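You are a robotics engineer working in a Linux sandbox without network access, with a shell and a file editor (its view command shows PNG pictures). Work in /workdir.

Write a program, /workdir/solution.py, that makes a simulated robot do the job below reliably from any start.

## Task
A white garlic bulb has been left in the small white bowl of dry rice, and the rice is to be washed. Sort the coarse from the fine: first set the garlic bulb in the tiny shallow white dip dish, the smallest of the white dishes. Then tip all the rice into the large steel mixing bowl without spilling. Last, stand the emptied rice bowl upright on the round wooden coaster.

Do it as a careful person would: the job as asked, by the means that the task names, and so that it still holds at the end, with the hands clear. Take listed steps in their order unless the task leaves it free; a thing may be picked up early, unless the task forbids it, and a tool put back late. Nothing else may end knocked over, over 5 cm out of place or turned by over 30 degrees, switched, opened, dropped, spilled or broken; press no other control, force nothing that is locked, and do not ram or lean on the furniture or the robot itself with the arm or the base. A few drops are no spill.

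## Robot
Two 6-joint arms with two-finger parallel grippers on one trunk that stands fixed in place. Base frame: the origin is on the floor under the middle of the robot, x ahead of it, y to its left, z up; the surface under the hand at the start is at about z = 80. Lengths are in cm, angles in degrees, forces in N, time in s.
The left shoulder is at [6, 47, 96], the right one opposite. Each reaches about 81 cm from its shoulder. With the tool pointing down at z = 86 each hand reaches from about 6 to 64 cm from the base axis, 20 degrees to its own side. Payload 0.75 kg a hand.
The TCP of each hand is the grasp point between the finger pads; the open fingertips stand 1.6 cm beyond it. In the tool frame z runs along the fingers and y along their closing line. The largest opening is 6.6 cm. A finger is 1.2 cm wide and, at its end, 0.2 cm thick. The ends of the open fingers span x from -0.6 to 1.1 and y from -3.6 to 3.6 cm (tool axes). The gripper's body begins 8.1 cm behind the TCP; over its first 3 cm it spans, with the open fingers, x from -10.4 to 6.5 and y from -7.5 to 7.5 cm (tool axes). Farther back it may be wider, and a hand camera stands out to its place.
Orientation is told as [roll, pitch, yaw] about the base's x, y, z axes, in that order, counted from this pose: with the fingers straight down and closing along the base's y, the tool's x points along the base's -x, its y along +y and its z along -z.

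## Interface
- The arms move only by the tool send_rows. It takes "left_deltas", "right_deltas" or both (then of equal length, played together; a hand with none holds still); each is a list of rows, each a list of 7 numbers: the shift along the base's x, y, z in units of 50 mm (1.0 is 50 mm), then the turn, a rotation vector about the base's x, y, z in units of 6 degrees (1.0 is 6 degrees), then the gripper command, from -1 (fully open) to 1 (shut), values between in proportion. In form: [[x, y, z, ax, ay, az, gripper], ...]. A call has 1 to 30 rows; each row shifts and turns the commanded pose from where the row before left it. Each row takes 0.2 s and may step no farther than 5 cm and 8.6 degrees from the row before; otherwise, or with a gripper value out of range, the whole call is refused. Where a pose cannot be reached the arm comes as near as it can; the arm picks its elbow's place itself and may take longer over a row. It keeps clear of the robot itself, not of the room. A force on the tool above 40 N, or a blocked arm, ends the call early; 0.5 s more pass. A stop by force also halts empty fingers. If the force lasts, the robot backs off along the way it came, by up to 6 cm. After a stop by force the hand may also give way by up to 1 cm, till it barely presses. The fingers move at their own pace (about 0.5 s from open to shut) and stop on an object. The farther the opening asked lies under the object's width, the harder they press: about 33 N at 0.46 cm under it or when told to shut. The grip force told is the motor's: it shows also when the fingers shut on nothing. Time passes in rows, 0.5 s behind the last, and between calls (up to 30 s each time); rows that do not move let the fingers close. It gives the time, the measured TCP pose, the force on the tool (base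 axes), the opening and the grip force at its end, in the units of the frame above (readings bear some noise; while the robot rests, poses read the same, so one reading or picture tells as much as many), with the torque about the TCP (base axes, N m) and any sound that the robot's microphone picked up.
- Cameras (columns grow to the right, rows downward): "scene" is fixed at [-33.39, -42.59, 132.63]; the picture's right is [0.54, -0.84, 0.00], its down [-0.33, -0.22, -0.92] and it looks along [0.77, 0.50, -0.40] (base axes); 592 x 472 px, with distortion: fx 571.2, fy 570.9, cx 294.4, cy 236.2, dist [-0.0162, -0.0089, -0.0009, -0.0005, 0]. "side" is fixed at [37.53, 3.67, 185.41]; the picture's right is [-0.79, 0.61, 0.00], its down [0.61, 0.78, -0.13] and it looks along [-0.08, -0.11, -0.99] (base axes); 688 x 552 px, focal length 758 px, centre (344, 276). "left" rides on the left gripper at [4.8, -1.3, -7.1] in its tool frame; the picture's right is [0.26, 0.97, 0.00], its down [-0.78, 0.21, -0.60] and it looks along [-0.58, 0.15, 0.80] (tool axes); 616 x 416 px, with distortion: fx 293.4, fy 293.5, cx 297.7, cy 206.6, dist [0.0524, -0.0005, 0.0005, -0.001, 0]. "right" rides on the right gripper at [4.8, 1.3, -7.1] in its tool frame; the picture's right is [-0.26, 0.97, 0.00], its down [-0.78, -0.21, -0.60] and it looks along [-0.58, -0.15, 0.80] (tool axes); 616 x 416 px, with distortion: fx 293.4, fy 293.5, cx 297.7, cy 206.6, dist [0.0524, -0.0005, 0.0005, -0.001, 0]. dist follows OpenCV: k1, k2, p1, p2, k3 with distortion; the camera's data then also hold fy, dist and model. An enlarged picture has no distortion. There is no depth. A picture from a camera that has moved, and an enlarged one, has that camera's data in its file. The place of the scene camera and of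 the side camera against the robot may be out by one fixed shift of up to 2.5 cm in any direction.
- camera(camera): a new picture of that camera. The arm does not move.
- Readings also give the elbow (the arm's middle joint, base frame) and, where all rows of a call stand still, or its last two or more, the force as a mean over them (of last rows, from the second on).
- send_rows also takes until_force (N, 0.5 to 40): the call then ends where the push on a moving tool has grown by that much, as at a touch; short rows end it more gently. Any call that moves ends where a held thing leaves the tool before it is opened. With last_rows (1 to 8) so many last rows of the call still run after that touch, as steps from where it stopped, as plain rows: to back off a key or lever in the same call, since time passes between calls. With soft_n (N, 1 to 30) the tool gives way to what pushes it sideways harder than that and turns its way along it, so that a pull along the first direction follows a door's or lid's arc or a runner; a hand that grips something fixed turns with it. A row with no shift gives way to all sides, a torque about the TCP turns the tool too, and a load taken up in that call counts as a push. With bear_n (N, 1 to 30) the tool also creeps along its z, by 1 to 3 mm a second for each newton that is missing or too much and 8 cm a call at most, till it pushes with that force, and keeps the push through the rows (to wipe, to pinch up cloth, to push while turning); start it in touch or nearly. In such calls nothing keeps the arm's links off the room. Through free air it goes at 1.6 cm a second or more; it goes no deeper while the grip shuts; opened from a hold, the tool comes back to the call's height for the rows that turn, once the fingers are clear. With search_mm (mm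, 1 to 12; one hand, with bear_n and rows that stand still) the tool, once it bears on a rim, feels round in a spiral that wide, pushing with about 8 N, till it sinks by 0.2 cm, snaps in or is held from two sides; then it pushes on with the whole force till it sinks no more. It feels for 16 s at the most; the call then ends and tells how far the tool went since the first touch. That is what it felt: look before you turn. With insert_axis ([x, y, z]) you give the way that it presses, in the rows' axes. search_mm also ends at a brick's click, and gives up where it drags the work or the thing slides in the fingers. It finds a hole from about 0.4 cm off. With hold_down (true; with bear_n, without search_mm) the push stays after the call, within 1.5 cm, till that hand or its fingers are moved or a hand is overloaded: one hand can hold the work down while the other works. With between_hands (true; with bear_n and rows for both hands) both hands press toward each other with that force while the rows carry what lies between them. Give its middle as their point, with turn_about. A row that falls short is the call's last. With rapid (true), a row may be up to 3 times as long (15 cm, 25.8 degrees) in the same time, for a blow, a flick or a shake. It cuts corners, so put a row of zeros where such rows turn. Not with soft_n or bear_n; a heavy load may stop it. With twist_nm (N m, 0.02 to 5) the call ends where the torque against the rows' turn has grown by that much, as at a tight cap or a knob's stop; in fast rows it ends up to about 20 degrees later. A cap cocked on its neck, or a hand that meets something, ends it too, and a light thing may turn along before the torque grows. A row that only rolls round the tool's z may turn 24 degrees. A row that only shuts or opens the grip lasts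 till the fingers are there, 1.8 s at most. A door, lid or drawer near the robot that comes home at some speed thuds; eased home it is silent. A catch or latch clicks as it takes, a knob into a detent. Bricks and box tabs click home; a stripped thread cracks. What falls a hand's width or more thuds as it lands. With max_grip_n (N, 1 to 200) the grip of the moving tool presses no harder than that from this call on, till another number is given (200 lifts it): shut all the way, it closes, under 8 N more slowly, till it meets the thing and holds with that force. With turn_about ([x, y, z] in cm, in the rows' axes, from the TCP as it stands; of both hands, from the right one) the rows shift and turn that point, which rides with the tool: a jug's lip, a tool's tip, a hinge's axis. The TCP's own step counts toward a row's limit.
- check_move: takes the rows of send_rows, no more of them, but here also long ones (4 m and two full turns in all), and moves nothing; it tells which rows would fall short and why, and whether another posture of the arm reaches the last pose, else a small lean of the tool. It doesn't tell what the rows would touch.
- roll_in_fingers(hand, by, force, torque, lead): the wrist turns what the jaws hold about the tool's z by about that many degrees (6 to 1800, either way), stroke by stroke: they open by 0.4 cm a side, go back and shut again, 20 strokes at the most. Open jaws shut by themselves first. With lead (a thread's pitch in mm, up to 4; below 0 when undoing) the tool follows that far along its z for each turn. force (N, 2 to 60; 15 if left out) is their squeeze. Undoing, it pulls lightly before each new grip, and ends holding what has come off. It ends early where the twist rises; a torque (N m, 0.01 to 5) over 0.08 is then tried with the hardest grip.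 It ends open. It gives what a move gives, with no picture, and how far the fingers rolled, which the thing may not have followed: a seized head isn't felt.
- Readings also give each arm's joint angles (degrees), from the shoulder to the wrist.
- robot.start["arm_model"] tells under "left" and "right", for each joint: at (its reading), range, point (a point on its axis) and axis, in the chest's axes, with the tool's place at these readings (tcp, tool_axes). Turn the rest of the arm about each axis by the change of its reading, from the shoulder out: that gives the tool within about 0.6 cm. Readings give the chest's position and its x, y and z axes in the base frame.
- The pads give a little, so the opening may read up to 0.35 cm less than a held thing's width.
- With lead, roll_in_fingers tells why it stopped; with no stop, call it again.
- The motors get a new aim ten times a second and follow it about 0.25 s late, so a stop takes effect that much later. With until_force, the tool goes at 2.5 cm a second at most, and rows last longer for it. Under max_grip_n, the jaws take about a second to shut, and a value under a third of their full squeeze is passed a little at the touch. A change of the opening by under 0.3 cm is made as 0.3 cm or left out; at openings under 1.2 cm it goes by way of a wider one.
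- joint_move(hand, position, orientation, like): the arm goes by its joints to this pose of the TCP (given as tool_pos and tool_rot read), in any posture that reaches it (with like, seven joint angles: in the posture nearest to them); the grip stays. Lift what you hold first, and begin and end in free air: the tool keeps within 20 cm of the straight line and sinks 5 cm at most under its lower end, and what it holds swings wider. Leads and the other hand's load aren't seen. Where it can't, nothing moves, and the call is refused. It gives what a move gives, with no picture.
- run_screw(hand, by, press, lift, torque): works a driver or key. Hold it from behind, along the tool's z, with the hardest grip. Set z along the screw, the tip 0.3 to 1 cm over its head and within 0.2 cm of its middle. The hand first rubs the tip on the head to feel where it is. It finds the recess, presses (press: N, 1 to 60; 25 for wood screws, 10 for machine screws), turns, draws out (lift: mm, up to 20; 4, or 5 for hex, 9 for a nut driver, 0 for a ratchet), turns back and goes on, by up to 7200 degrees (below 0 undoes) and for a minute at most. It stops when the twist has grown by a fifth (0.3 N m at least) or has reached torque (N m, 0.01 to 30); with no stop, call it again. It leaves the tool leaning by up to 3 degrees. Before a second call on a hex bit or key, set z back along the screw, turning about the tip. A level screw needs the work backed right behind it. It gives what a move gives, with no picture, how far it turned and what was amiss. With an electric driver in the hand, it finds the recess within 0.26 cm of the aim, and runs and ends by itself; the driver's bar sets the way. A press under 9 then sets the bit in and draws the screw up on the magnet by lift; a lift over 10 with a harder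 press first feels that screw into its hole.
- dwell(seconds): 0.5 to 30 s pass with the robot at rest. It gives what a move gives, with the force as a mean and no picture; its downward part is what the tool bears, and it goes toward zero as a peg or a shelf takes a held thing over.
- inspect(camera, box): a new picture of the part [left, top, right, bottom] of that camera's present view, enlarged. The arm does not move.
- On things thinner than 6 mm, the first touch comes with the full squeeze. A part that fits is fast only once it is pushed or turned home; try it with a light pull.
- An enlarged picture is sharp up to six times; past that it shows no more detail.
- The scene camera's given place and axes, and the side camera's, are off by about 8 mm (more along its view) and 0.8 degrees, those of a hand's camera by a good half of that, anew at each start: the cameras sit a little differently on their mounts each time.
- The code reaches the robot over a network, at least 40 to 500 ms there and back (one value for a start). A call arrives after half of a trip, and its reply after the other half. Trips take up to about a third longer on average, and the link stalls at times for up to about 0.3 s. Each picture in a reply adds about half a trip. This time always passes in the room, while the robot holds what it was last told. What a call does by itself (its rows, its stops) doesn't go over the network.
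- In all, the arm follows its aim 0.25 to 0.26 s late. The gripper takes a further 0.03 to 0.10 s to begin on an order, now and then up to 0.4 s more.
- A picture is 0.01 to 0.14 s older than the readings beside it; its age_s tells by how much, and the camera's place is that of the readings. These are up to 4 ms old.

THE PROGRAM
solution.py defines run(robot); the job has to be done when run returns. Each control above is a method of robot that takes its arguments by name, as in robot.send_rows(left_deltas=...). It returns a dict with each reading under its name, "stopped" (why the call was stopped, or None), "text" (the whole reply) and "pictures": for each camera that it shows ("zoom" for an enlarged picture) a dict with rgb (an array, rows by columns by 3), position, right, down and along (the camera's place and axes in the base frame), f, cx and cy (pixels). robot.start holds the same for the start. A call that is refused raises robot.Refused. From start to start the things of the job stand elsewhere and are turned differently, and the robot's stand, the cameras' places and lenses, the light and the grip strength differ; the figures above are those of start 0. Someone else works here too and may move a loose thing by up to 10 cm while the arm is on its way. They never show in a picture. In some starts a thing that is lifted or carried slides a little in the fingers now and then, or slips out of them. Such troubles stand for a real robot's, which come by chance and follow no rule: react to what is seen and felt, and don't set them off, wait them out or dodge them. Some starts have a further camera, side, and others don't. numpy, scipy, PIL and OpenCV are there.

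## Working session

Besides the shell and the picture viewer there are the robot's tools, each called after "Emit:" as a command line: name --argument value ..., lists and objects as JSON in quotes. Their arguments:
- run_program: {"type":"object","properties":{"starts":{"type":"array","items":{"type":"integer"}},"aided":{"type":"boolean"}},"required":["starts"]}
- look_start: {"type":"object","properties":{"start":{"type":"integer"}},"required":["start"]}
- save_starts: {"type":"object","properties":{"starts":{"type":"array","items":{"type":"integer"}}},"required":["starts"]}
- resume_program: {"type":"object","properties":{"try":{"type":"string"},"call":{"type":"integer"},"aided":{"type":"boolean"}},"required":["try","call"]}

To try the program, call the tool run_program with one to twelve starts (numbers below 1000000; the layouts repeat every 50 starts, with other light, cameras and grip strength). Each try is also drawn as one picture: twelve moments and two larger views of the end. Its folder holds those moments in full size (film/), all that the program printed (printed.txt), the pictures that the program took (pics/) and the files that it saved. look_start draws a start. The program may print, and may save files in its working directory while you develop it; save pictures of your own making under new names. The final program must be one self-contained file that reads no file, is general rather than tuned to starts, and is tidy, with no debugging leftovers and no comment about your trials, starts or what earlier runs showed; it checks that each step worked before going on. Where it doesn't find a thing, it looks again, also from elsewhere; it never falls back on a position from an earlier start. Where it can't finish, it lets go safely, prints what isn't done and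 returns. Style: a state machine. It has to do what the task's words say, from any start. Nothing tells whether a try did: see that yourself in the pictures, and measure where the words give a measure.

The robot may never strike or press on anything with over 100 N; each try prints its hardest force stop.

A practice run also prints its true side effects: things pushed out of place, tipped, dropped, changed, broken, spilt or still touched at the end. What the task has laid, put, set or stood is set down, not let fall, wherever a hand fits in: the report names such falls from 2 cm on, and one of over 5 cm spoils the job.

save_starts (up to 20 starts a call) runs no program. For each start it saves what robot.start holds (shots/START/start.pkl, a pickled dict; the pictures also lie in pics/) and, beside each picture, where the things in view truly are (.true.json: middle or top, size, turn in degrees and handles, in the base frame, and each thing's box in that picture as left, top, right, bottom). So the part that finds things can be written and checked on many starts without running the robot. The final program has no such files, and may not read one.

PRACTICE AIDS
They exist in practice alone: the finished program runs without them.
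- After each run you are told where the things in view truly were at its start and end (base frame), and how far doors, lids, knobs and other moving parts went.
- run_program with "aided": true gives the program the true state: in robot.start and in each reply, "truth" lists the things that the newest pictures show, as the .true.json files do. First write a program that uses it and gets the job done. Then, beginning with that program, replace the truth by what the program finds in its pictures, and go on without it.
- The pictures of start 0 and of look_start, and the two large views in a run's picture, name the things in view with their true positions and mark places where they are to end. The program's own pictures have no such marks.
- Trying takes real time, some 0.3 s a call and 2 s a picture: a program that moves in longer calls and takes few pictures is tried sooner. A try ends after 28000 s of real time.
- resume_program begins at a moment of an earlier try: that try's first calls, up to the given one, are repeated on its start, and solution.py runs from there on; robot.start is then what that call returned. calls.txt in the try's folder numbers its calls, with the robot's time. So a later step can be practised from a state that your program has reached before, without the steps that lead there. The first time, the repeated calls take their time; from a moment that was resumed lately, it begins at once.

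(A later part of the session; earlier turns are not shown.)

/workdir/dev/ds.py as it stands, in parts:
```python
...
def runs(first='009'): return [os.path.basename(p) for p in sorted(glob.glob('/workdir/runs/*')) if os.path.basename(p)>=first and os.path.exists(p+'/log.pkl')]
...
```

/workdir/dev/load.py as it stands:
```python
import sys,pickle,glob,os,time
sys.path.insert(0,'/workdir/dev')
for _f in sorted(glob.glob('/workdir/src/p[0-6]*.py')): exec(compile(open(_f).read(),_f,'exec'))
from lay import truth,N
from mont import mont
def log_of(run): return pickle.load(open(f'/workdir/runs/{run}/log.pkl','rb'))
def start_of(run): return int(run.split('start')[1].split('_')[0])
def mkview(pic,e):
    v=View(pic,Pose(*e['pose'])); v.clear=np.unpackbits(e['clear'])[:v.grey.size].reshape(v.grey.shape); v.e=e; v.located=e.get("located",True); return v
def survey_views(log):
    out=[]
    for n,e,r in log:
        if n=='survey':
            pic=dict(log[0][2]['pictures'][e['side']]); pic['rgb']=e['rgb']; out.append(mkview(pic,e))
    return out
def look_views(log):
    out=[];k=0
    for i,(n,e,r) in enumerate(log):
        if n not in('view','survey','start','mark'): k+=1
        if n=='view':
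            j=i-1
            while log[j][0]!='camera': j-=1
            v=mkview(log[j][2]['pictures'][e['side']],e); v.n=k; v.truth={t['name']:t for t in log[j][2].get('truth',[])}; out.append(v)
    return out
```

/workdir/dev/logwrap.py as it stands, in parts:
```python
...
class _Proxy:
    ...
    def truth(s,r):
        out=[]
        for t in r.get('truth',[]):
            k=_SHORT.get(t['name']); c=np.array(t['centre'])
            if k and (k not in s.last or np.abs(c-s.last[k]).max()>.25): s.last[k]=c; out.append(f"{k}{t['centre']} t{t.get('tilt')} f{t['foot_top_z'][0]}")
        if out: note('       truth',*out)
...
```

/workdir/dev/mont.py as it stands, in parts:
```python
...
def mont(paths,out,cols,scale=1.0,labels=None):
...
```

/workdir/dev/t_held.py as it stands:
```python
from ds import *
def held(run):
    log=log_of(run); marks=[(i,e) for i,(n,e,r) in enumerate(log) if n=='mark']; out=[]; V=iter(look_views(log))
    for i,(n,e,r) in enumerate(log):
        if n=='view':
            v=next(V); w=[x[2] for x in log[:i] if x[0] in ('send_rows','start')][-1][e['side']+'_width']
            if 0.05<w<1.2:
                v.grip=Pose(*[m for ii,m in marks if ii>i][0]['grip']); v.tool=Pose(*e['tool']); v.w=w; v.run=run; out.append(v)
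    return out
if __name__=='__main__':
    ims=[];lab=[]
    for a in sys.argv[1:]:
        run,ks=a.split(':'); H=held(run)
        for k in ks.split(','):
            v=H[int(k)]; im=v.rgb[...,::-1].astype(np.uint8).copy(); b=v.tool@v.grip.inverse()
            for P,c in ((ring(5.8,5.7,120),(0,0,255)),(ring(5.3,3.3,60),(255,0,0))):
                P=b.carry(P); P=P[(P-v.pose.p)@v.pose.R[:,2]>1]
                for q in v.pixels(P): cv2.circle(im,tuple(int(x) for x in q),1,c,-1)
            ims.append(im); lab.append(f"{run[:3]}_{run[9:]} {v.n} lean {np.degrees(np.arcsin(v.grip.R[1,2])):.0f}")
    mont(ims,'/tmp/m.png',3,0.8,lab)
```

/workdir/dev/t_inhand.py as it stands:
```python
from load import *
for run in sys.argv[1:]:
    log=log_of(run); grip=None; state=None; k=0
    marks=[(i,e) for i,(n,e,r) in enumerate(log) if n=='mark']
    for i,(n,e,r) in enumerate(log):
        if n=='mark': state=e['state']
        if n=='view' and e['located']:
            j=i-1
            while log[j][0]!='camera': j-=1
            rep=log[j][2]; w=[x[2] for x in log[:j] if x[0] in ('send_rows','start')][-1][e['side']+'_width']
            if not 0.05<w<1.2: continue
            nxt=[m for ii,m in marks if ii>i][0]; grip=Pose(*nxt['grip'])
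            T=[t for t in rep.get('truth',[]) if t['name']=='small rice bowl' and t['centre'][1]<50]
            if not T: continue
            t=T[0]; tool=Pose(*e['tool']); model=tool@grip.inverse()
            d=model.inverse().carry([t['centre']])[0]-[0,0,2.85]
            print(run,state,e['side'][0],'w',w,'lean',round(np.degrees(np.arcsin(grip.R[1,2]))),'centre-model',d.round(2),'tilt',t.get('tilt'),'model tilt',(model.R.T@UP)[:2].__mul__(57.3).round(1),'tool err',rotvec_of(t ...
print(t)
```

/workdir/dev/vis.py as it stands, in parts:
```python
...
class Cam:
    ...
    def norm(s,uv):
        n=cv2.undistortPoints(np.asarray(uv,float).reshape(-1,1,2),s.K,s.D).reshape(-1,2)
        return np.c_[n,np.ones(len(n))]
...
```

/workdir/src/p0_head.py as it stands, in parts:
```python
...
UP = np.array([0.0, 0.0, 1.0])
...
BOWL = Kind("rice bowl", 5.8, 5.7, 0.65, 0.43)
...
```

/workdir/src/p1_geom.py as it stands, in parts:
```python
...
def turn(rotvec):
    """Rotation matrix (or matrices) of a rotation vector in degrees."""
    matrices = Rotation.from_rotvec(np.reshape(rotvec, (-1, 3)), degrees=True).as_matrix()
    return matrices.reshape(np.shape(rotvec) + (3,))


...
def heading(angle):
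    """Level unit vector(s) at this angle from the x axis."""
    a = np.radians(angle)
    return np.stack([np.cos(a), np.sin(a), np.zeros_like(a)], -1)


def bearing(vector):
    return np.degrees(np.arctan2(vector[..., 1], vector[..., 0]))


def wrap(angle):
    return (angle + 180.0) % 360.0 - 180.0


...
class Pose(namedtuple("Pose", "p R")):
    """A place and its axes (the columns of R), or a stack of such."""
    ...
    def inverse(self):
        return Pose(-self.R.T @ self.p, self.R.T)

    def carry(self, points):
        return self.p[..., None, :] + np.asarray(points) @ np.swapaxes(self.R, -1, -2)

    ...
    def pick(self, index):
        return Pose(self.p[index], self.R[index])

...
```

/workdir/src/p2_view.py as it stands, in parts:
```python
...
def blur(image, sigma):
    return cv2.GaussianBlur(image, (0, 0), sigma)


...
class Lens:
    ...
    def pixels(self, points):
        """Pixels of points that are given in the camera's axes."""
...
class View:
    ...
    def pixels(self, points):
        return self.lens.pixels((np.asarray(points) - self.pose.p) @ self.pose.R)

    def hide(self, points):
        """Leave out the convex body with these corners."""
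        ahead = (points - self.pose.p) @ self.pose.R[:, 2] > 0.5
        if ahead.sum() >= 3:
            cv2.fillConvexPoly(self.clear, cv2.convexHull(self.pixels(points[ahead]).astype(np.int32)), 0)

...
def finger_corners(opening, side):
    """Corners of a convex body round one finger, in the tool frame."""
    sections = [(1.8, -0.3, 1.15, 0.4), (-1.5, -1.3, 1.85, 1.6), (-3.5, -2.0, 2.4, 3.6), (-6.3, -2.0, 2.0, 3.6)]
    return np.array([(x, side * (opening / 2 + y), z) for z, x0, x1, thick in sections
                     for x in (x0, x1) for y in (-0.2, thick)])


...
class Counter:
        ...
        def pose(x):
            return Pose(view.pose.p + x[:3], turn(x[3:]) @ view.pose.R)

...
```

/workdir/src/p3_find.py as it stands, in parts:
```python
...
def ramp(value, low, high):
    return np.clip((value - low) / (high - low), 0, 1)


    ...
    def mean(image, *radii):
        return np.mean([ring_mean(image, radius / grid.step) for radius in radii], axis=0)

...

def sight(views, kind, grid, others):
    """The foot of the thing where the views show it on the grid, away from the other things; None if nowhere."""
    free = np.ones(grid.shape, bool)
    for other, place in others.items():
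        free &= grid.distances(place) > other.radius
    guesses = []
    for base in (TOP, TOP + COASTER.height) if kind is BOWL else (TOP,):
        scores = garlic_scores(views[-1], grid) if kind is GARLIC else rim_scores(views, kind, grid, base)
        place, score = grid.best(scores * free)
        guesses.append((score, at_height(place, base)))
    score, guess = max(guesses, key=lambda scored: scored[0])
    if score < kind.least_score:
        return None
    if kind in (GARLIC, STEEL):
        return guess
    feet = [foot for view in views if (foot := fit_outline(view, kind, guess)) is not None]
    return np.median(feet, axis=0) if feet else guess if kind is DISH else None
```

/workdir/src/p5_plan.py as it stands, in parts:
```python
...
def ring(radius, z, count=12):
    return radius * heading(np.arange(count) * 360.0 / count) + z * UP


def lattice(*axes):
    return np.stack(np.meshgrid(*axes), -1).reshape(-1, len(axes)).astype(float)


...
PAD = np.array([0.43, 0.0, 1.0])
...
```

View /tmp/m.png

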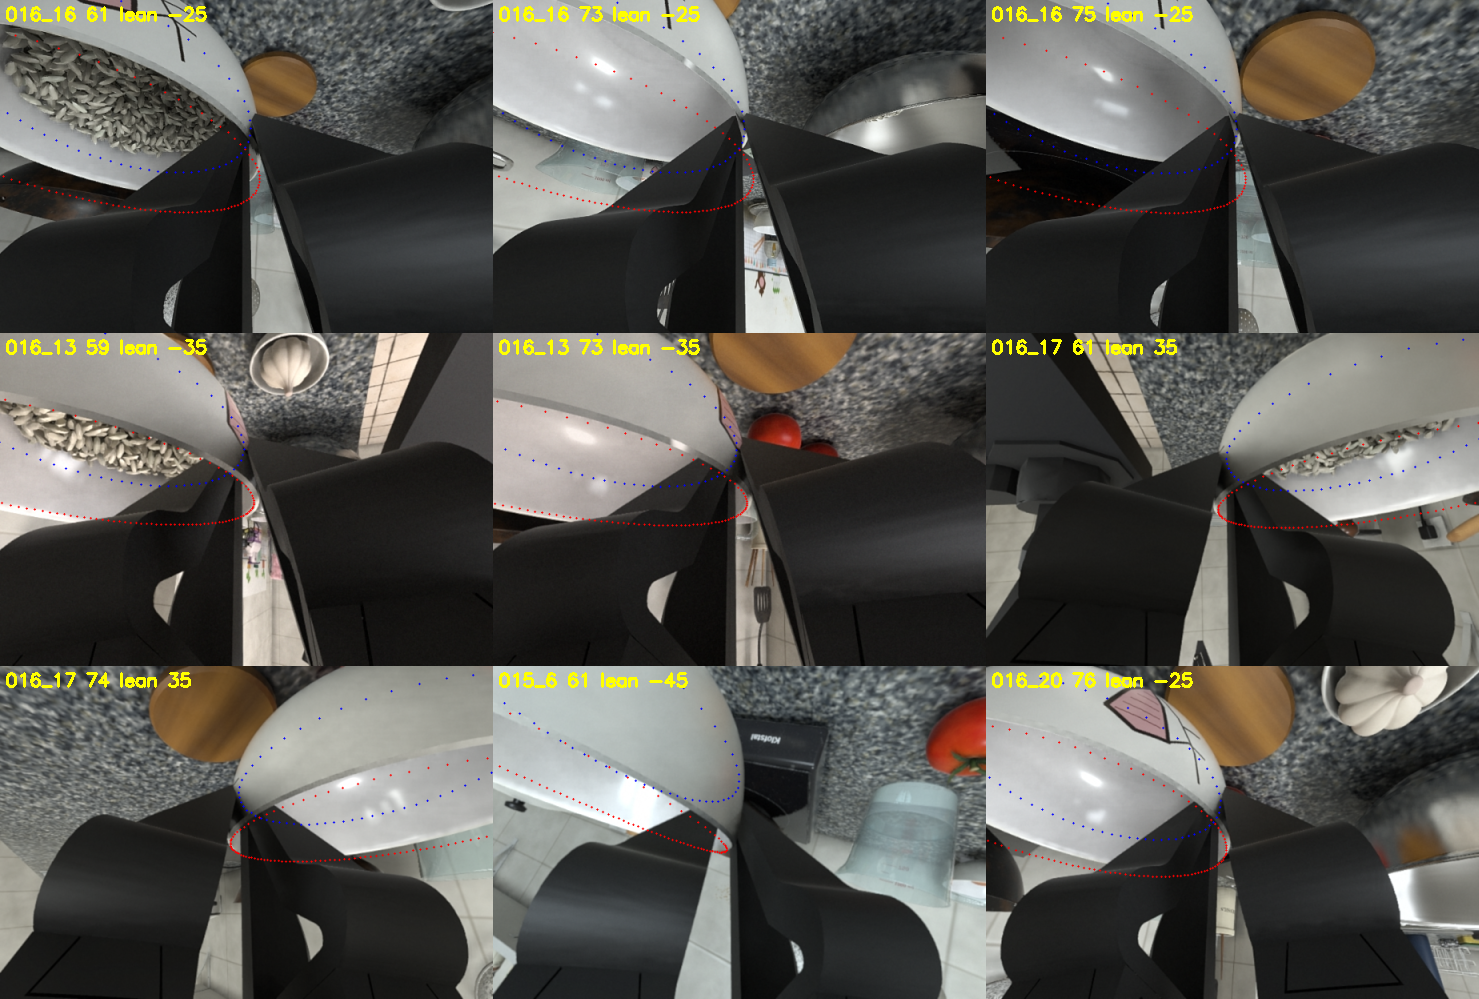

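```bash
cd /workdir/dev && python3 t_inhand.py $(ls ../runs | grep "^01[0456]") | awk '{r=$1; if(r!=p){printf "\n%s lean %s:",r,$7; n=0}; p=r; s=$0; sub(/.*centre-model/,"",s); sub(/model tilt.*/,"",s); if(n<2) printf "%s|",s; n++}' | head -26; echo; grep -A14 "STATE put_garlic" ../runs/016_start20/notes.txt | grep -v look | cut -c1-120 | tail -7;  sed -n '/STATE put_garlic/,/STATE review/p' ../runs/016_start20/notes.txt | cut -c1-120 | tail -9; grep "truth.* g" ../runs/016_start20/notes.txt | tail -2; grep "truth.* d" ../runs/016_start12/notes.txt | cut -c1-120
```

```text
010_start1 lean -35: [-0.01 -0.2   0.73] tilt 7 | [ 0.1  -0.44  0.37] tilt 7 |
010_start2 lean -25: [-0.09 -0.63  0.76] tilt 8 | [-0.08 -0.67  0.77] tilt 10 |
010_start45 lean 25: [0.38 0.98 0.85] tilt 8 | [0.4  0.94 0.84] tilt 8 |
010_start9 lean -45: [ 0.16 -1.18  0.45] tilt 7 | [ 0.19 -1.    0.48] tilt 7 |
014_start10 lean -25: [-0.05 -0.12 -0.24] tilt 2 | [-0.01 -0.02 -0.29] tilt 2 |
014_start2 lean -35: [ 0.08  0.05 -0.05] tilt 3 | [ 0.02 -0.16 -0.41] tilt 5 |
014_start4 lean -45: [ 0.08 -0.4  -0.03] tilt 5 | [-0.02 -1.15 -0.02] tilt 8 |
014_start5 lean -35: [ 0.14  0.04 -0.05] tilt 2 | [ 0.2  -0.06 -0.02] tilt 1 |
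014_start6 lean -45: [0.76 0.   0.42] tilt 4 | [ 0.91 -0.63  0.41] tilt 8 |
014_start9 lean -45: [ 0.28 -0.25 -0.34] tilt 1 | [ 0.42 -0.17 -0.31] tilt 1 |
015_start10 lean -25: [-0.1  -0.32  0.08] tilt 2 | [-0.14 -0.13  0.08] tilt 2 |
015_start4 lean -45: [-0.11 -0.88 -0.7 ] tilt 4 | [-0.14 -0.93 -0.61] tilt 3 |
015_start6 lean -45: [ 0.65 -0.04  0.52] tilt 5 | [ 0.82  0.26 -0.  ] tilt 2 |
015_start9 lean -45: [ 0.35 -0.14 -0.03] tilt 2 | [ 0.29 -0.21 -0.08] tilt 0 |
016_start11 lean 45: [ 0.16 -0.01 -0.12] tilt 1 | [ 0.27  0.07 -0.1 ] tilt 1 |
016_start12 lean -35: [ 0.34  0.3  -0.04] tilt 2 | [ 0.32  0.08 -0.03] tilt 2 |
016_start13 lean -35: [ 0.07 -0.23  0.33] tilt 4 | [ 0.1  -0.3   0.28] tilt 2 |
016_start14 lean -45: [ 0.25 -0.15  0.05] tilt 4 | [ 0.19 -0.55 -0.09] tilt 8 |
016_start15 lean -25: [ 0.19 -0.21 -0.21] tilt 2 | [ 0.14 -0.13 -0.82] tilt 4 |
016_start16 lean -25: [-0.08 -0.28 -1.07] tilt 3 | [-0.13  0.59 -2.37] tilt 9 |
016_start17 lean 35: [ 0.14  0.17 -0.23] tilt 2 | [ 0.24  0.25 -0.28] tilt 2 |
016_start18 lean 35: [-0.12  0.54  0.08] tilt 3 | [-0.34  0.41 -0.52] tilt 7 |
016_start19 lean 35: [-0.02  0.04 -0.01] tilt 1 | [-0.12  0.27 -0.  ] tilt 0 |
016_start20 lean -25: [ 0.41  0.52 -0.13] tilt 1 | [ 0.7   0.28 -0.19] tilt 3 |
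016_start21 lean -35: [-0.01 -0.36  0.18] tilt 1 | [ 0.07 -0.53  0.02] tilt 0 |

       truth g[40.9, -7.3, 87.8] t40 f83.5
  #42 98.30 r 8 [40.87, -7.82, 85.43] [5.8, -24.3, 40.8] F [1.9, 2.2, 6.3] w 5.28 15.70 
       truth g[41.0, -7.2, 85.1] t40 f80.7
  #43 100.70 r 7 [40.94, -7.83, 84.34] [5.8, -24.4, 40.8] F [3.9, 5.9, 6.7] w 5.28 15.90 
       truth g[41.0, -7.2, 84.0] t40 f79.6
  #44 102.20 r 3 [40.84, -7.96, 84.19] [5.8, -24.0, 40.8] F [0.2, -1.1, 4.0] w 5.88 0.00 
       truth g[41.6, -7.3, 83.9] t32 f79.6
       truth g[41.0, -7.2, 85.1] t40 f80.7
  #43 100.70 r 7 [40.94, -7.83, 84.34] [5.8, -24.4, 40.8] F [3.9, 5.9, 6.7] w 5.28 15.90 
       truth g[41.0, -7.2, 84.0] t40 f79.6
  #44 102.20 r 3 [40.84, -7.96, 84.19] [5.8, -24.0, 40.8] F [0.2, -1.1, 4.0] w 5.88 0.00 
       truth g[41.6, -7.3, 83.9] t32 f79.6
  #45 105.00 r 9 [39.97, -9.04, 87.36] [5.6, -23.8, 41.1] F [11.5, 12.5, -4.8] w 5.88 0.10 
  #46 107.90 r 10 [37.27, -12.63, 97.52] [5.5, -23.9, 40.4] F [9.9, 11.5, -1.3] w 5.88 0.00 
  #47 109.70 r 3 [37.24, -12.69, 97.57] [5.6, -24.2, 40.3] F [8.1, 10.6, -2.1] w 6.58 0.00 
STATE review
       truth g[41.0, -7.2, 84.0] t40 f79.6
       truth g[41.6, -7.3, 83.9] t32 f79.6
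       truth g[40.0, -22.0, 83.3] t0 f80.7 d[27.9, -10.3, 81.5] t0 f80.0 b[40.0, -22.0, 82.8] t0 f80.0 s[36.4, 19.4, 86.
```

```bash
cd /workdir/dev && cat > t_grip.py <<'EOF'
from t_held import *
def measure_grip(view, mount, grip):
    camera, pad = grip @ mount, grip.carry([PAD])[0]
    rim = ring(BOWL.radius - 0.1, BOWL.height - 0.05, 144)
    dy, dx = np.gradient(blur(view.light, 2.0))
    slope = view.clear * (dx + 1j * dy) / np.sqrt(dx * dx + dy * dy + 0.004 ** 2)
    slope = np.pad(blur(slope.real,1.5)+1j*blur(slope.imag,1.5), 1)
    best, steps = np.array([0.8, 4.0, 0.0]), np.array([0.1, 1.5, 1.2])
    for counts in ((14, 9, 14), (4, 4, 4)):
        trials = best + steps * lattice(*(np.arange(-n, n + 1) for n in counts))
        axes = turn(np.outer(-trials[:, 1], [0, 1, 0]) + np.outer(trials[:, 2], grip.R[:, 1]))
        bowls = Pose(pad - (axes @ (pad + np.outer(trials[:, 0], UP))[..., None])[..., 0], axes)
        uv = view.lens.pixels((bowls.carry(rim) - camera.p) @ camera.R)
        along = np.roll(uv, -1, 1) - np.roll(uv, 1, 1)
        across = np.exp(-1j * np.arctan2(along[..., 0], -along[..., 1]))
        column, row = np.moveaxis(np.clip(np.rint(uv) + 1, 0, np.array(slope.shape[::-1]) - 1).astype(int), -1, 0)
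        scores = np.abs((slope[row, column] * across).real.reshape(len(trials), -1, 9).mean(-1)).sum(-1)
        i=scores.argmax()
        if counts[0]>5: far=(np.abs((trials-trials[i])/[.6,6,6]).max(1)>1); rival=scores[far].max()
        best, steps = trials[i], steps / 3
    return bowls.pick(i).inverse() @ grip, best, scores[i], rival
if __name__=='__main__':
  rows=[]; ims=[]; lab=[]
  for run in runs(sys.argv[1]):
    H=held(run)
    for v in [H[0],H[-1]] if H else []:
        if not v.located or 'small rice bowl' not in v.truth: continue
        t=v.truth['small rice bowl']; v.clear[:]=1
        for side in (1,-1): v.hide(v.tool.carry(finger_corners(v.w,side)))
        t0=time.time(); g,x,s,riv=measure_grip(v,Pose(*v.e['mount']),v.grip); dt=time.time()-t0
        out=[]
        for G in (v.grip,g):
            b=v.tool@G.inverse(); out.append((b.inverse().carry([t['centre']])[0]-[0,0,2.85],np.degrees(np.arccos(b.R[2,2]))))
        print(run[:3],run[9:],v.n,'x',x.round(1),f's {s:.1f} {riv:.1f}','before',out[0][0].round(1),'after',out[1][0].round(1),f'tilt {out[1][1]:.0f}/{t["tilt"]}')
        rows.append(np.r_[out[0][0],out[1][0]])
        im=v.rgb[...,::-1].astype(np.uint8).copy(); P=b.carry(ring(5.7,5.65,120)); P=P[(P-v.pose.p)@v.pose.R[:,2]>1]
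        for q in v.pixels(P): cv2.circle(im,tuple(int(x) for x in q),2,(0,0,255),-1)
        ims.append(im[:300]); lab.append(f'{run[9:]} {v.n}')
  print(np.std(rows,0).round(2),np.mean(rows,0).round(2),dt); mont(ims[:24],'/tmp/m.png',4,0.6,lab[:24])
EOF
python3 t_grip.py 015
```

```text
015 10 61 x [ 2.2  5.5 -2.4] s 4.9 4.5 before [-0.1 -0.3  0.1] after [-0.2 -0.2  2.8] tilt 6/2
015 10 77 x [ 2.3  9.  -1.2] s 3.9 3.8 before [-0.1 -0.   0.1] after [-0.2 -0.   3.3] tilt 9/2
015 4 60 x [ 2.   2.5 15.2] s 5.7 5.0 before [-0.1 -0.9 -0.7] after [-0.1 -1.6  1.7] tilt 13/4
015 4 76 x [ 2.1  1.5 15.2] s 5.9 5.3 before [-0.1 -1.  -0.6] after [-0.1 -1.7  1.9] tilt 17/2
015 6 61 x [ 2.3 -2.5  5.2] s 3.7 3.4 before [ 0.7 -0.   0.5] after [ 0.7 -0.2  2.6] tilt 6/5
015 6 124 x [ 1.7 10.5 17.2] s 4.9 4.0 before [ 1.  -0.3 -0.2] after [ 0.8 -0.9  2.4] tilt 19/3
015 9 59 x [ 2.2 14.5 16. ] s 4.9 4.6 before [ 0.4 -0.1 -0. ] after [ 0.2 -0.6  3.5] tilt 20/2
015 9 75 x [ 2.3  6.5 18. ] s 5.0 4.5 before [ 0.3 -0.2  0. ] after [ 0.2 -0.8  3. ] tilt 19/1
016 11 60 x [ 2.2 -1.5 14.4] s 4.7 4.3 before [ 0.2 -0.  -0.1] after [0.2 0.6 2. ] tilt 14/1
016 11 75 x [ 1.   6.  11.2] s 3.8 3.7 before [ 0.3  0.1 -0.1] after [0.2 0.5 1.4] tilt 13/0
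016 12 59 x [ 2.   9.5 17.6] s 5.1 4.4 before [ 0.3  0.3 -0. ] after [ 0.2 -0.3  2.7] tilt 18/2
016 12 78 x [ 1.2 12.  16.8] s 5.3 5.0 before [ 0.3  0.1 -0.2] after [ 0.1 -0.5  2.1] tilt 21/1
016 13 59 x [ 2.1 16.5 18.4] s 4.8 3.2 before [ 0.1 -0.2  0.3] after [ 0.  -0.6  4.1] tilt 23/4
016 13 75 x [ 1.7 17.5 17.6] s 4.8 3.8 before [ 0.1 -0.4  0.2] after [ 0.1 -0.8  3.7] tilt 26/1
016 14 59 x [ 2.3  3.5 18. ] s 5.0 4.5 before [ 0.3 -0.2  0. ] after [ 0.2 -0.8  2.7] tilt 16/4
016 14 76 x [ 1.4 12.  10. ] s 5.1 5.0 before [ 0.2 -0.8 -0.1] after [ 0.1 -1.1  2.5] tilt 17/8
016 15 59 x [ 2.1 11.   4.8] s 4.8 4.5 before [ 0.2 -0.2 -0.2] after [ 0.  -0.4  3. ] tilt 12/2
016 15 75 x [ 1.5 19.5 14.8] s 4.2 3.8 before [ 0.2 -0.1 -0.8] after [-0.2 -0.7  2.6] tilt 24/3
016 16 61 x [ 2.3  5.  -4.4] s 4.2 4.0 before [-0.1 -0.3 -1.1] after [-0.3 -0.   1.8] tilt 7/3
016 16 77 x [ 1.8  7.5 10. ] s 4.7 3.8 before [-0.1  0.6 -2.4] after [-0.6 -0.2  0.1] tilt 13/10
016 17 61 x [ 2.3 13.5 16.8] s 5.1 4.4 before [ 0.1  0.2 -0.2] after [-0.   0.7  3.4] tilt 22/2
016 17 76 x [ 2.2 12.5 14.4] s 4.3 4.0 before [ 0.3  0.2 -0.2] after [0.1 0.7 3.2] tilt 18/2
016 18 59 x [1.  7.5 9.2] s 3.5 3.3 before [-0.1  0.5  0.1] after [-0.2  0.8  1.9] tilt 12/3
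016 18 75 x [ 2.3 -6.  -8.8] s 2.9 2.8 before [-0.3  0.4 -0.6] after [-0.1 -0.1  1.2] tilt 13/5
016 19 62 x [ 2.2 11.  16. ] s 4.7 4.3 before [-0.  0. -0.] after [-0.2  0.6  3.3] tilt 19/1
016 19 77 x [ 2.2 11.5 -2.4] s 4.4 4.0 before [-0.1  0.3 -0.1] after [-0.2  0.2  3.2] tilt 11/2
016 20 63 x [ 2.  10.  -1.2] s 4.4 4.2 before [ 0.4  0.5 -0.1] after [0.2 0.6 2.8] tilt 9/1
016 20 78 x [  2.2   8.  -15.2] s 4.2 4.1 before [ 0.6  0.3 -0.3] after [0.5 0.9 2.8] tilt 17/2
016 21 59 x [ 2.2 15.  18.4] s 5.0 3.7 before [-0.  -0.4  0.2] after [-0.1 -0.8  3.9] tilt 23/1
016 21 75 x [ 1.5 18.  17.2] s 4.6 4.3 before [-0.  -0.5 -0. ] after [-0.1 -0.9  3.3] tilt 26/1
016 22 60 x [ 2.   7.5 -3.6] s 4.3 3.8 before [ 0.2 -0.   0.2] after [0.1 0.1 2.9] tilt 8/1
016 22 76 x [1.  3.  5.6] s 4.1 3.4 before [-0.1  0.1 -1.1] after [-0.3 -0.2  0.1] tilt 7/3
[0.27 0.38 0.53 0.28 0.68 0.93] [ 0.15 -0.06 -0.24  0.03 -0.24  2.56] 0.2427079677581787
```

View /tmp/m.png

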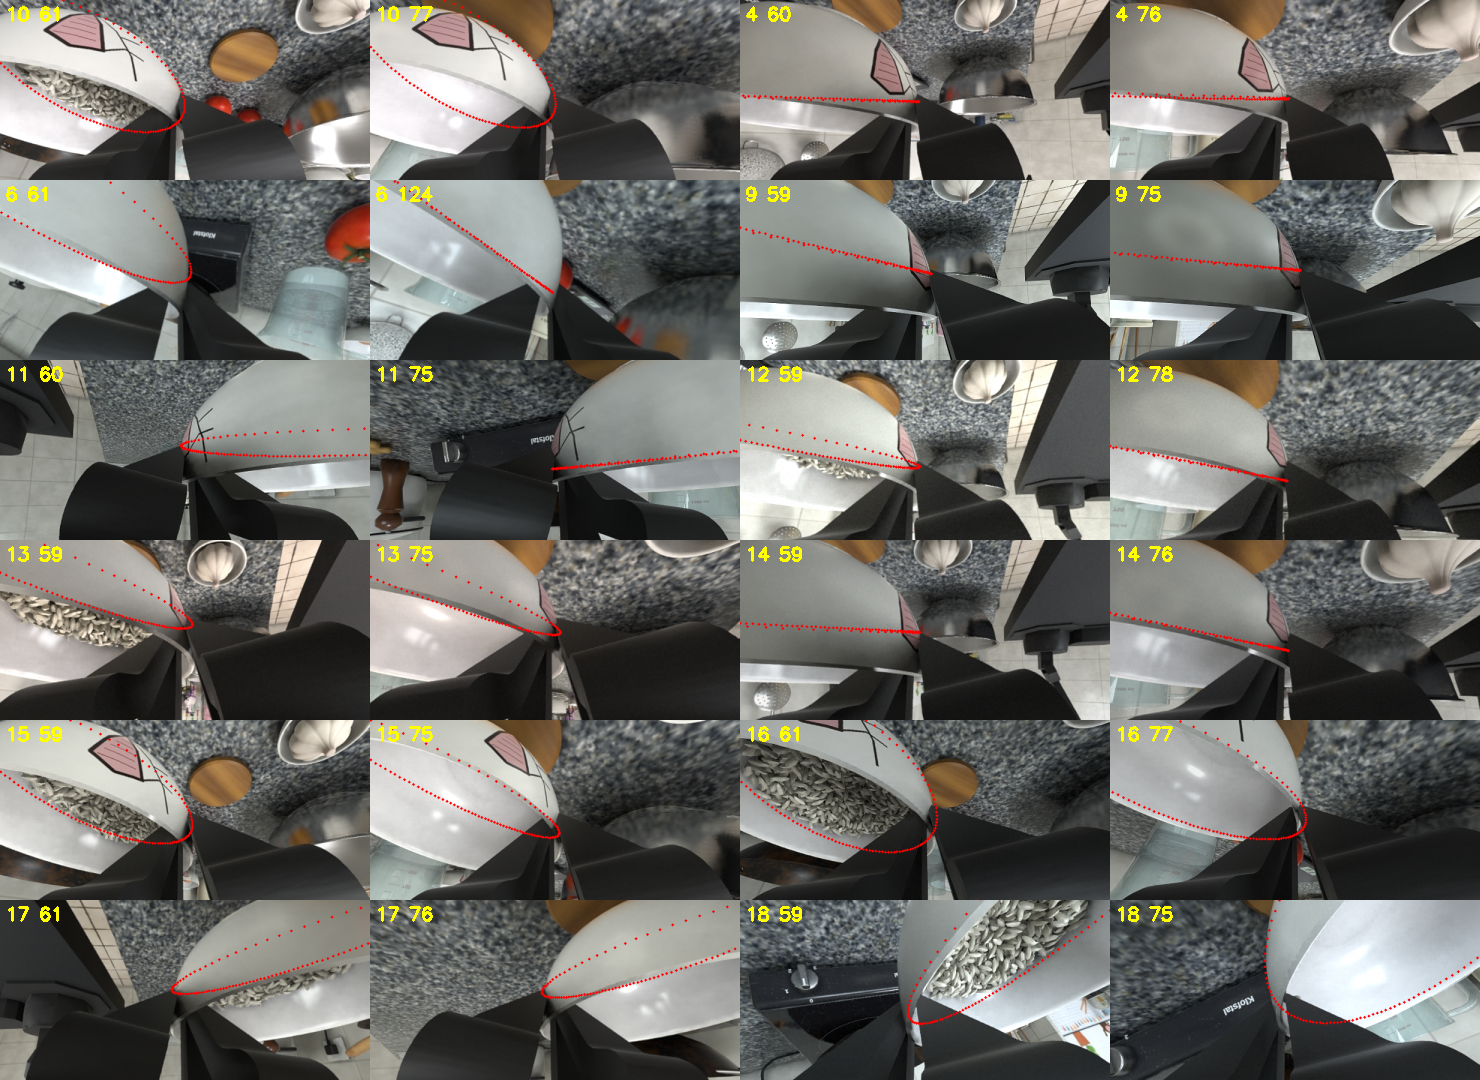

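```bash
cd /workdir/dev && python3 - <<'EOF'
s=open('t_grip.py').read()
a=s.index('def measure_grip'); b=s.index("if __name__")
s=s[:a]+'''def measure_grip(view, mount, grip):
    camera, pad = grip @ mount, grip.carry([PAD])[0]
    arcs = bearing(camera.p) + np.arange(-180.0, 180.0, 2.5) + 1.25
    near = np.abs(wrap(arcs - bearing(camera.p))) < 60
    rim = heading(arcs) * np.where(near, 5.8, 5.65)[:, None] + UP * np.where(near, ZN, 5.7)[:, None]
    dy, dx = np.gradient(blur(view.light, 1.5) - blur(view.light, 5.0))
    slope = (dx + 1j * dy) / np.sqrt(dx * dx + dy * dy + FLOOR ** 2)
    slope, clear = np.pad(blur(slope.real,1.0)+1j*blur(slope.imag,1.0), 1), np.pad(view.clear, 1)
    best, steps = np.array([0.6, 0.0, 0.0]), np.array([0.07, 1.2, 1.2])
    for counts in ((18, 6, 11), (4, 4, 4)):
        trials = best + steps * lattice(*(np.arange(-n, n + 1) for n in counts))
        slide, droop, pivot = trials.T
        axes = turn(np.outer(-droop - 4 * slide, [0, 1, 0]) + np.outer(pivot, grip.R[:, 1]))
        bowls = Pose(pad - (axes @ (pad + np.outer(slide, UP))[..., None])[..., 0], axes)
        uv = view.lens.pixels((bowls.carry(rim) - camera.p) @ camera.R)
        along = np.roll(uv, -1, 1) - np.roll(uv, 1, 1)
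        across = np.exp(-1j * np.arctan2(along[..., 0], -along[..., 1]))
        column, row = np.moveaxis(np.clip(np.rint(uv) + 1, 0, np.array(slope.shape[::-1]) - 1).astype(int), -1, 0)
        over = ((camera.p - bowls.p) * axes[..., 2]).sum(-1) - BOWL.height
        weight = np.where(near, slope[row, column] != 0, clear[row, column] * ramp(over, 0.2, 0.8)[:, None] * WF)
        edges = np.abs((weight * (slope[row, column] * across).real).reshape(len(trials), -1, 6).sum(-1)).sum(-1)
        scores = edges / (weight.sum(-1) + 5) - 0.03 * (droop / 4) ** 2 - 0.03 * (pivot / 8) ** 2
        i=scores.argmax()
        if counts[0]>5: far=(np.abs((trials-trials[i])/[.5,6,6]).max(1)>1); rival=scores[far].max()
        best, steps = trials[i], steps / 3
    return bowls.pick(i).inverse() @ grip, best, 10*scores[i], 10*rival
ZN,FLOOR,WF=[float(os.environ.get(k,d)) for k,d in (('ZN',5.55),('FLOOR',.006),('WF',.7))]
'''+s[b:]
open('t_grip.py','w').write(s)
EOF
python3 t_grip.py 015
```

```text
015 10 61 x [ 0.1 -0.8  4.8] s 7.9 5.7 before [-0.1 -0.3  0.1] after [-0.1 -0.5  0.1] tilt 4/2
015 10 77 x [ 0.1 -1.2  4.8] s 6.8 4.7 before [-0.1 -0.   0.1] after [-0.1 -0.2  0.2] tilt 5/2
015 4 60 x [0.5 0.  0.4] s 7.4 5.8 before [-0.1 -0.9 -0.7] after [-0.2 -0.9  0. ] tilt 3/4
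015 4 76 x [ 0.5 -0.4 -1.2] s 7.1 5.8 before [-0.1 -1.  -0.6] after [-0.2 -0.9  0. ] tilt 4/2
015 6 61 x [ 0.1 -4.   0.4] s 6.9 4.6 before [ 0.7 -0.   0.5] after [ 0.7 -0.   0.4] tilt 3/5
015 6 124 x [ 0.3 -0.4 -0.4] s 6.3 5.4 before [ 1.  -0.3 -0.2] after [ 1.  -0.3  0.2] tilt 1/3
015 9 59 x [-0.2  1.2  0. ] s 7.8 6.0 before [ 0.4 -0.1 -0. ] after [ 0.3 -0.1 -0.2] tilt 1/2
015 9 75 x [-0.1 -0.4  0. ] s 7.5 5.5 before [ 0.3 -0.2  0. ] after [ 0.3 -0.2 -0.1] tilt 1/1
016 11 60 x [-0.   0.8  0.4] s 7.0 4.7 before [ 0.2 -0.  -0.1] after [ 0.1  0.  -0.1] tilt 1/1
016 11 75 x [ 0.3 -1.2  1.2] s 6.4 5.0 before [ 0.3  0.1 -0.1] after [0.3 0.1 0.2] tilt 1/0
016 12 59 x [ 0.3 -2.   0.8] s 6.6 4.1 before [ 0.3  0.3 -0. ] after [0.4 0.3 0.2] tilt 1/2
016 12 78 x [ 0.3 -1.6  0.4] s 7.4 5.2 before [ 0.3  0.1 -0.2] after [0.3 0.1 0.1] tilt 1/1
016 13 59 x [-0.   0.   1.2] s 6.3 4.7 before [ 0.1 -0.2  0.3] after [ 0.1 -0.3  0.3] tilt 1/4
016 13 75 x [ 0.3 -2.8  1.2] s 6.3 5.5 before [ 0.1 -0.4  0.2] after [ 0.1 -0.4  0.4] tilt 3/1
016 14 59 x [0.  0.  0.4] s 7.8 5.4 before [ 0.3 -0.2  0. ] after [ 0.2 -0.2  0.1] tilt 2/4
016 14 76 x [ 0.1  1.2 -7.2] s 6.6 4.9 before [ 0.2 -0.8 -0.1] after [ 0.2 -0.5  0.1] tilt 6/8
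016 15 59 x [0.1 2.4 3.6] s 7.2 6.0 before [ 0.2 -0.2 -0.2] after [ 0.1 -0.4  0.1] tilt 4/2
016 15 75 x [0.6 0.8 0.4] s 6.7 4.5 before [ 0.2 -0.1 -0.8] after [ 0.  -0.1  0.1] tilt 3/3
016 16 61 x [0.7 0.  6. ] s 6.3 5.0 before [-0.1 -0.3 -1.1] after [-0.2 -0.6 -0. ] tilt 7/3
016 16 77 x [1.7 1.2 8.8] s 6.0 4.9 before [-0.1  0.6 -2.4] after [-0.6 -0.1  0.1] tilt 12/10
016 17 61 x [0.3 1.6 1.2] s 6.2 5.0 before [ 0.1  0.2 -0.2] after [0.1 0.2 0.3] tilt 3/2
016 17 76 x [0.3 0.8 2. ] s 6.4 4.6 before [ 0.3  0.2 -0.2] after [0.2 0.3 0.3] tilt 2/2
016 18 59 x [-0.  -3.6 -4.4] s 5.7 5.1 before [-0.1  0.5  0.1] after [-0.   0.3 -0.3] tilt 6/3
016 18 75 x [ 0.4 -0.4  1.2] s 5.7 4.8 before [-0.3  0.4 -0.6] after [-0.4  0.5 -0.1] tilt 1/5
016 19 62 x [0.1 1.6 0.4] s 5.6 4.5 before [-0.  0. -0.] after [-0.1  0.1  0.3] tilt 2/1
016 19 77 x [0.1 0.  1.6] s 6.2 4.0 before [-0.1  0.3 -0.1] after [-0.1  0.4  0.1] tilt 1/2
016 20 63 x [-0.   3.6  3.2] s 7.3 6.6 before [ 0.4  0.5 -0.1] after [0.3 0.4 0.1] tilt 4/1
016 20 78 x [-0.1 -4.  -4. ] s 6.8 6.5 before [ 0.6  0.3 -0.3] after [ 0.8  0.5 -0.6] tilt 6/2
016 21 59 x [ 0.2 -0.4  2.8] s 6.8 5.2 before [-0.  -0.4  0.2] after [-0.  -0.5  0.5] tilt 2/1
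016 21 75 x [ 0.2 -1.2  1.2] s 7.4 5.7 before [-0.  -0.5 -0. ] after [ 0.  -0.5  0.1] tilt 2/1
016 22 60 x [-0.  -2.4  2.4] s 5.3 4.4 before [ 0.2 -0.   0.2] after [ 0.2 -0.1 -0.1] tilt 3/1
016 22 76 x [ 0.8 -2.   2.4] s 6.5 4.6 before [-0.1  0.1 -1.1] after [-0.2  0.  -0.2] tilt 3/3
[0.27 0.38 0.53 0.31 0.37 0.22] [ 0.15 -0.06 -0.24  0.12 -0.11  0.08] 0.23972249031066895
```

View /tmp/m.png

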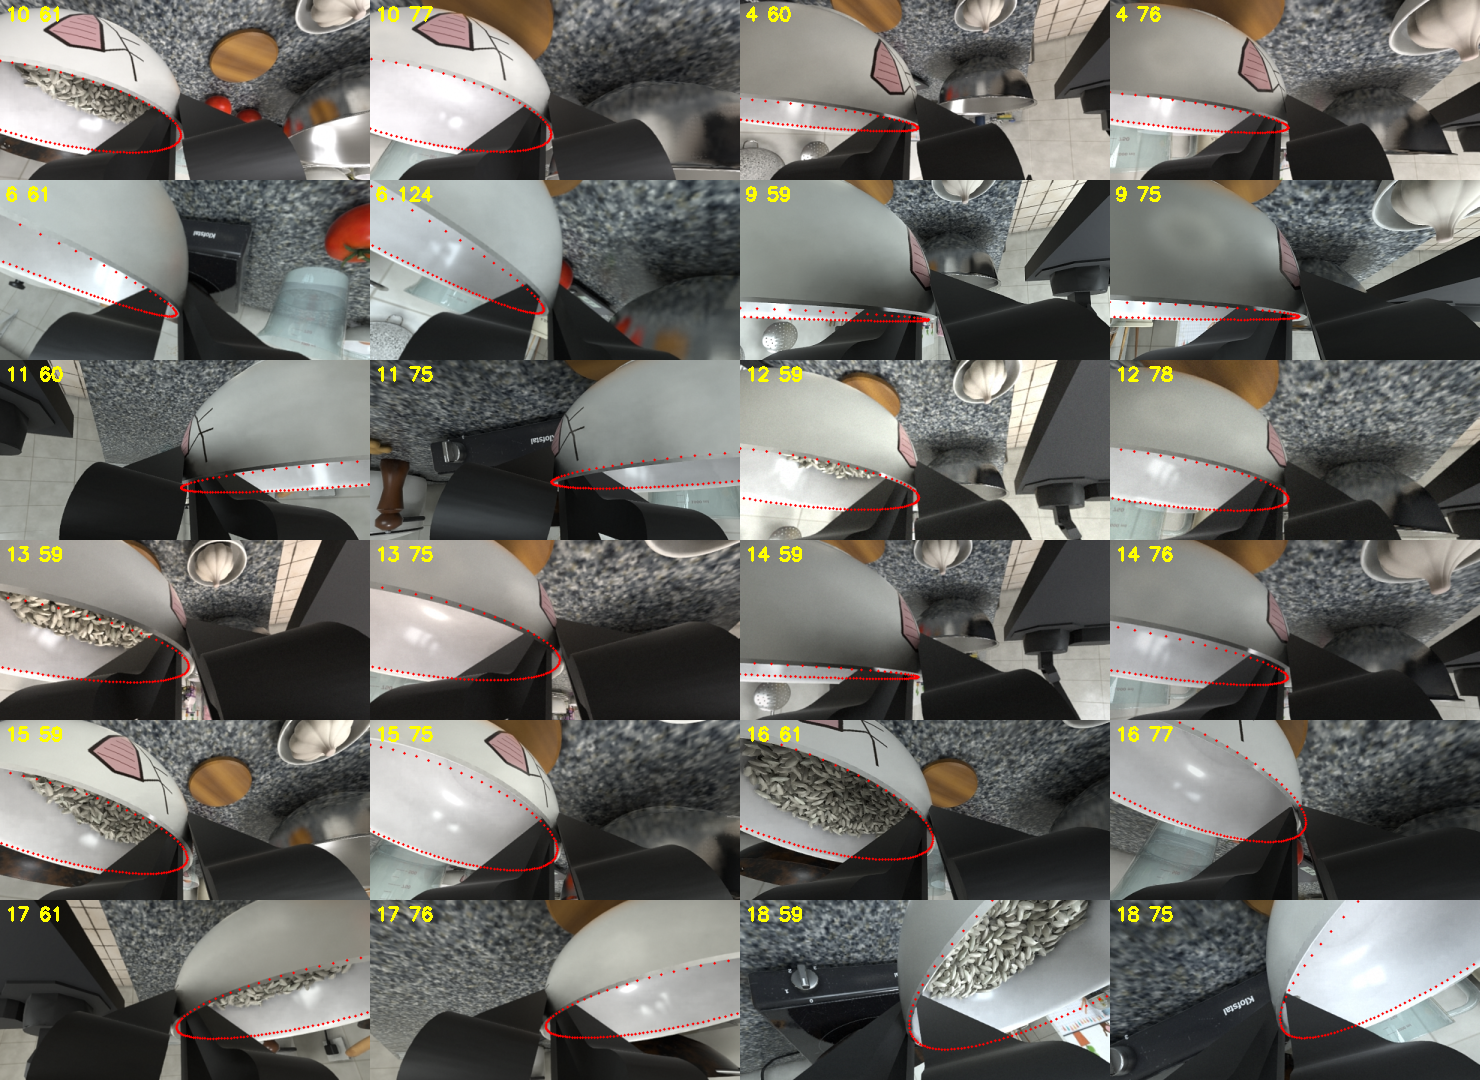

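```bash
cd /workdir && python3 - <<'EOF'
p='src/p3_find.py'; s=open(p).read()
a=s.index('def sight(')
s=s[:a]+'''def measure_grip(view, mount, planned):
    """The tool's pose in the held rice bowl's frame, from the bowl's rim, and how far the bowl has slid down."""
    camera, pad = planned @ mount, planned.carry([PAD])[0]
    rim = ring(BOWL.radius - 0.05, BOWL.height, 144)
    near = np.abs(wrap(bearing(rim) - bearing(camera.p))) < 60
    dy, dx = np.gradient(blur(view.light, 1.5) - blur(view.light, 5.0))
    slopes = np.pad(blur(np.dstack([dx, dy]) / np.sqrt(dx * dx + dy * dy + 0.006 ** 2)[..., None], 1.0),
                    [(1, 1), (1, 1), (0, 0)])
    inside, clear = np.pad(np.ones_like(view.clear), 1), np.pad(view.past_fingers, 1)
    best, steps = np.array([0.7, 0.0, 0.0]), np.array([0.07, 1.2, 1.2])
    for counts in ((19, 6, 11), (4, 4, 4)):
        trials = best + steps * lattice(*(np.arange(-n, n + 1) for n in counts))
        slide, droop, pivot = trials.T
        # The wall is steeper toward the rim, so a bowl that slides also droops.
        axes = turn(np.outer(-droop - 4 * slide, [0, 1, 0]) + np.outer(pivot, planned.R[:, 1]))
        bowls = Pose(pad, axes) @ Pose(-pad - np.outer(slide, UP), np.eye(3))
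        uv = view.lens.pixels((bowls.carry(rim) - camera.p) @ camera.R)
        across = (np.roll(uv, -1, 1) - np.roll(uv, 1, 1))[..., ::-1] * [1, -1]
        across /= np.linalg.norm(across, axis=-1, keepdims=True) + 1e-9
        cells = tuple(np.moveaxis(np.clip(np.rint(uv[..., ::-1]) + 1, 0, np.array(clear.shape) - 1).astype(int), -1, 0))
        over_rim = ((camera.p - bowls.p) * axes[..., 2]).sum(-1) - BOWL.height
        weights = np.where(near, inside[cells], 0.7 * clear[cells] * ramp(over_rim, 0.2, 0.8)[:, None])
        edges = (weights * (slopes[cells] * across).sum(-1)).reshape(len(trials), -1, 6).sum(-1)
        scores = np.abs(edges).sum(-1) / (weights.sum(-1) + 5) - 0.002 * droop ** 2 - 0.0005 * pivot ** 2
        best, steps = trials[scores.argmax()], steps / 3
    if scores.max() < 0.35:
        return planned, 0.0
    return bowls.pick(scores.argmax()).inverse() @ planned, best[0]


'''+s[a:]
open(p,'w').write(s)
EOF
cd dev && python3 - <<'EOF'
s=open('t_grip.py').read()
a=s.index('def measure_grip'); b=s.index("if __name__")
s=s[:a]+s[b:]
s=s.replace("        t0=time.time(); g,x,s,riv=","        v.past_fingers=v.clear; t0=time.time(); g,x=").replace("""'x',x.round(1),f's {s:.1f} {riv:.1f}',""","""'x',round(x,1),""").replace("        print(run[:3]","        if x>.45 or abs(out[1][0][2])>.35: print(run[:3]")
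open('t_grip.py','w').write(s)
EOF
python3 t_grip.py 014
```

```text
014 10 156 x 0.5 before [-0.1  0.  -0.3] after [-0.1 -0.1  0.3] tilt 3/2
014 2 71 x 0.7 before [ 0.  -0.1 -0.6] after [-0.1 -0.   0.4] tilt 3/5
014 6 133 x 0.3 before [0.8 0.  0.4] after [0.8 0.  0.5] tilt 2/4
014 9 73 x 0.6 before [ 0.4 -0.1 -0.3] after [ 0.3 -0.2  0.6] tilt 6/0
015 4 60 x 0.7 before [-0.1 -0.9 -0.7] after [-0.2 -0.9  0.1] tilt 3/4
015 4 76 x 0.7 before [-0.1 -1.  -0.6] after [-0.1 -0.9  0.1] tilt 3/2
015 6 61 x 0.3 before [ 0.7 -0.   0.5] after [ 0.7 -0.   0.5] tilt 4/5
015 6 124 x 0.6 before [ 1.  -0.3 -0.2] after [ 1.  -0.3  0.4] tilt 1/3
016 12 78 x 0.5 before [ 0.3  0.1 -0.2] after [0.3 0.1 0.3] tilt 2/1
016 13 75 x 0.3 before [ 0.1 -0.4  0.2] after [ 0.1 -0.4  0.4] tilt 2/1
016 15 75 x 0.7 before [ 0.2 -0.1 -0.8] after [ 0.  -0.1  0.2] tilt 3/3
016 16 61 x 0.7 before [-0.1 -0.3 -1.1] after [-0.2 -0.4 -0. ] tilt 5/3
016 16 77 x 1.8 before [-0.1  0.6 -2.4] after [-0.6 -0.1  0.1] tilt 12/10
016 17 61 x 0.5 before [ 0.1  0.2 -0.2] after [0.1 0.2 0.4] tilt 2/2
016 17 76 x 0.5 before [ 0.3  0.2 -0.2] after [0.2 0.3 0.4] tilt 1/2
016 18 75 x 0.6 before [-0.3  0.4 -0.6] after [-0.4  0.4  0.1] tilt 3/5
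016 21 59 x 0.3 before [-0.  -0.4  0.2] after [-0.  -0.4  0.6] tilt 1/1
016 21 75 x 0.3 before [-0.  -0.5 -0. ] after [-0.  -0.5  0.4] tilt 3/1
016 22 76 x 1.0 before [-0.1  0.1 -1.1] after [-0.3 -0.1  0.2] tilt 5/3
[0.28 0.38 0.48 0.31 0.33 0.16] [ 0.17 -0.11 -0.2   0.14 -0.14  0.23] 0.2437887191772461
```

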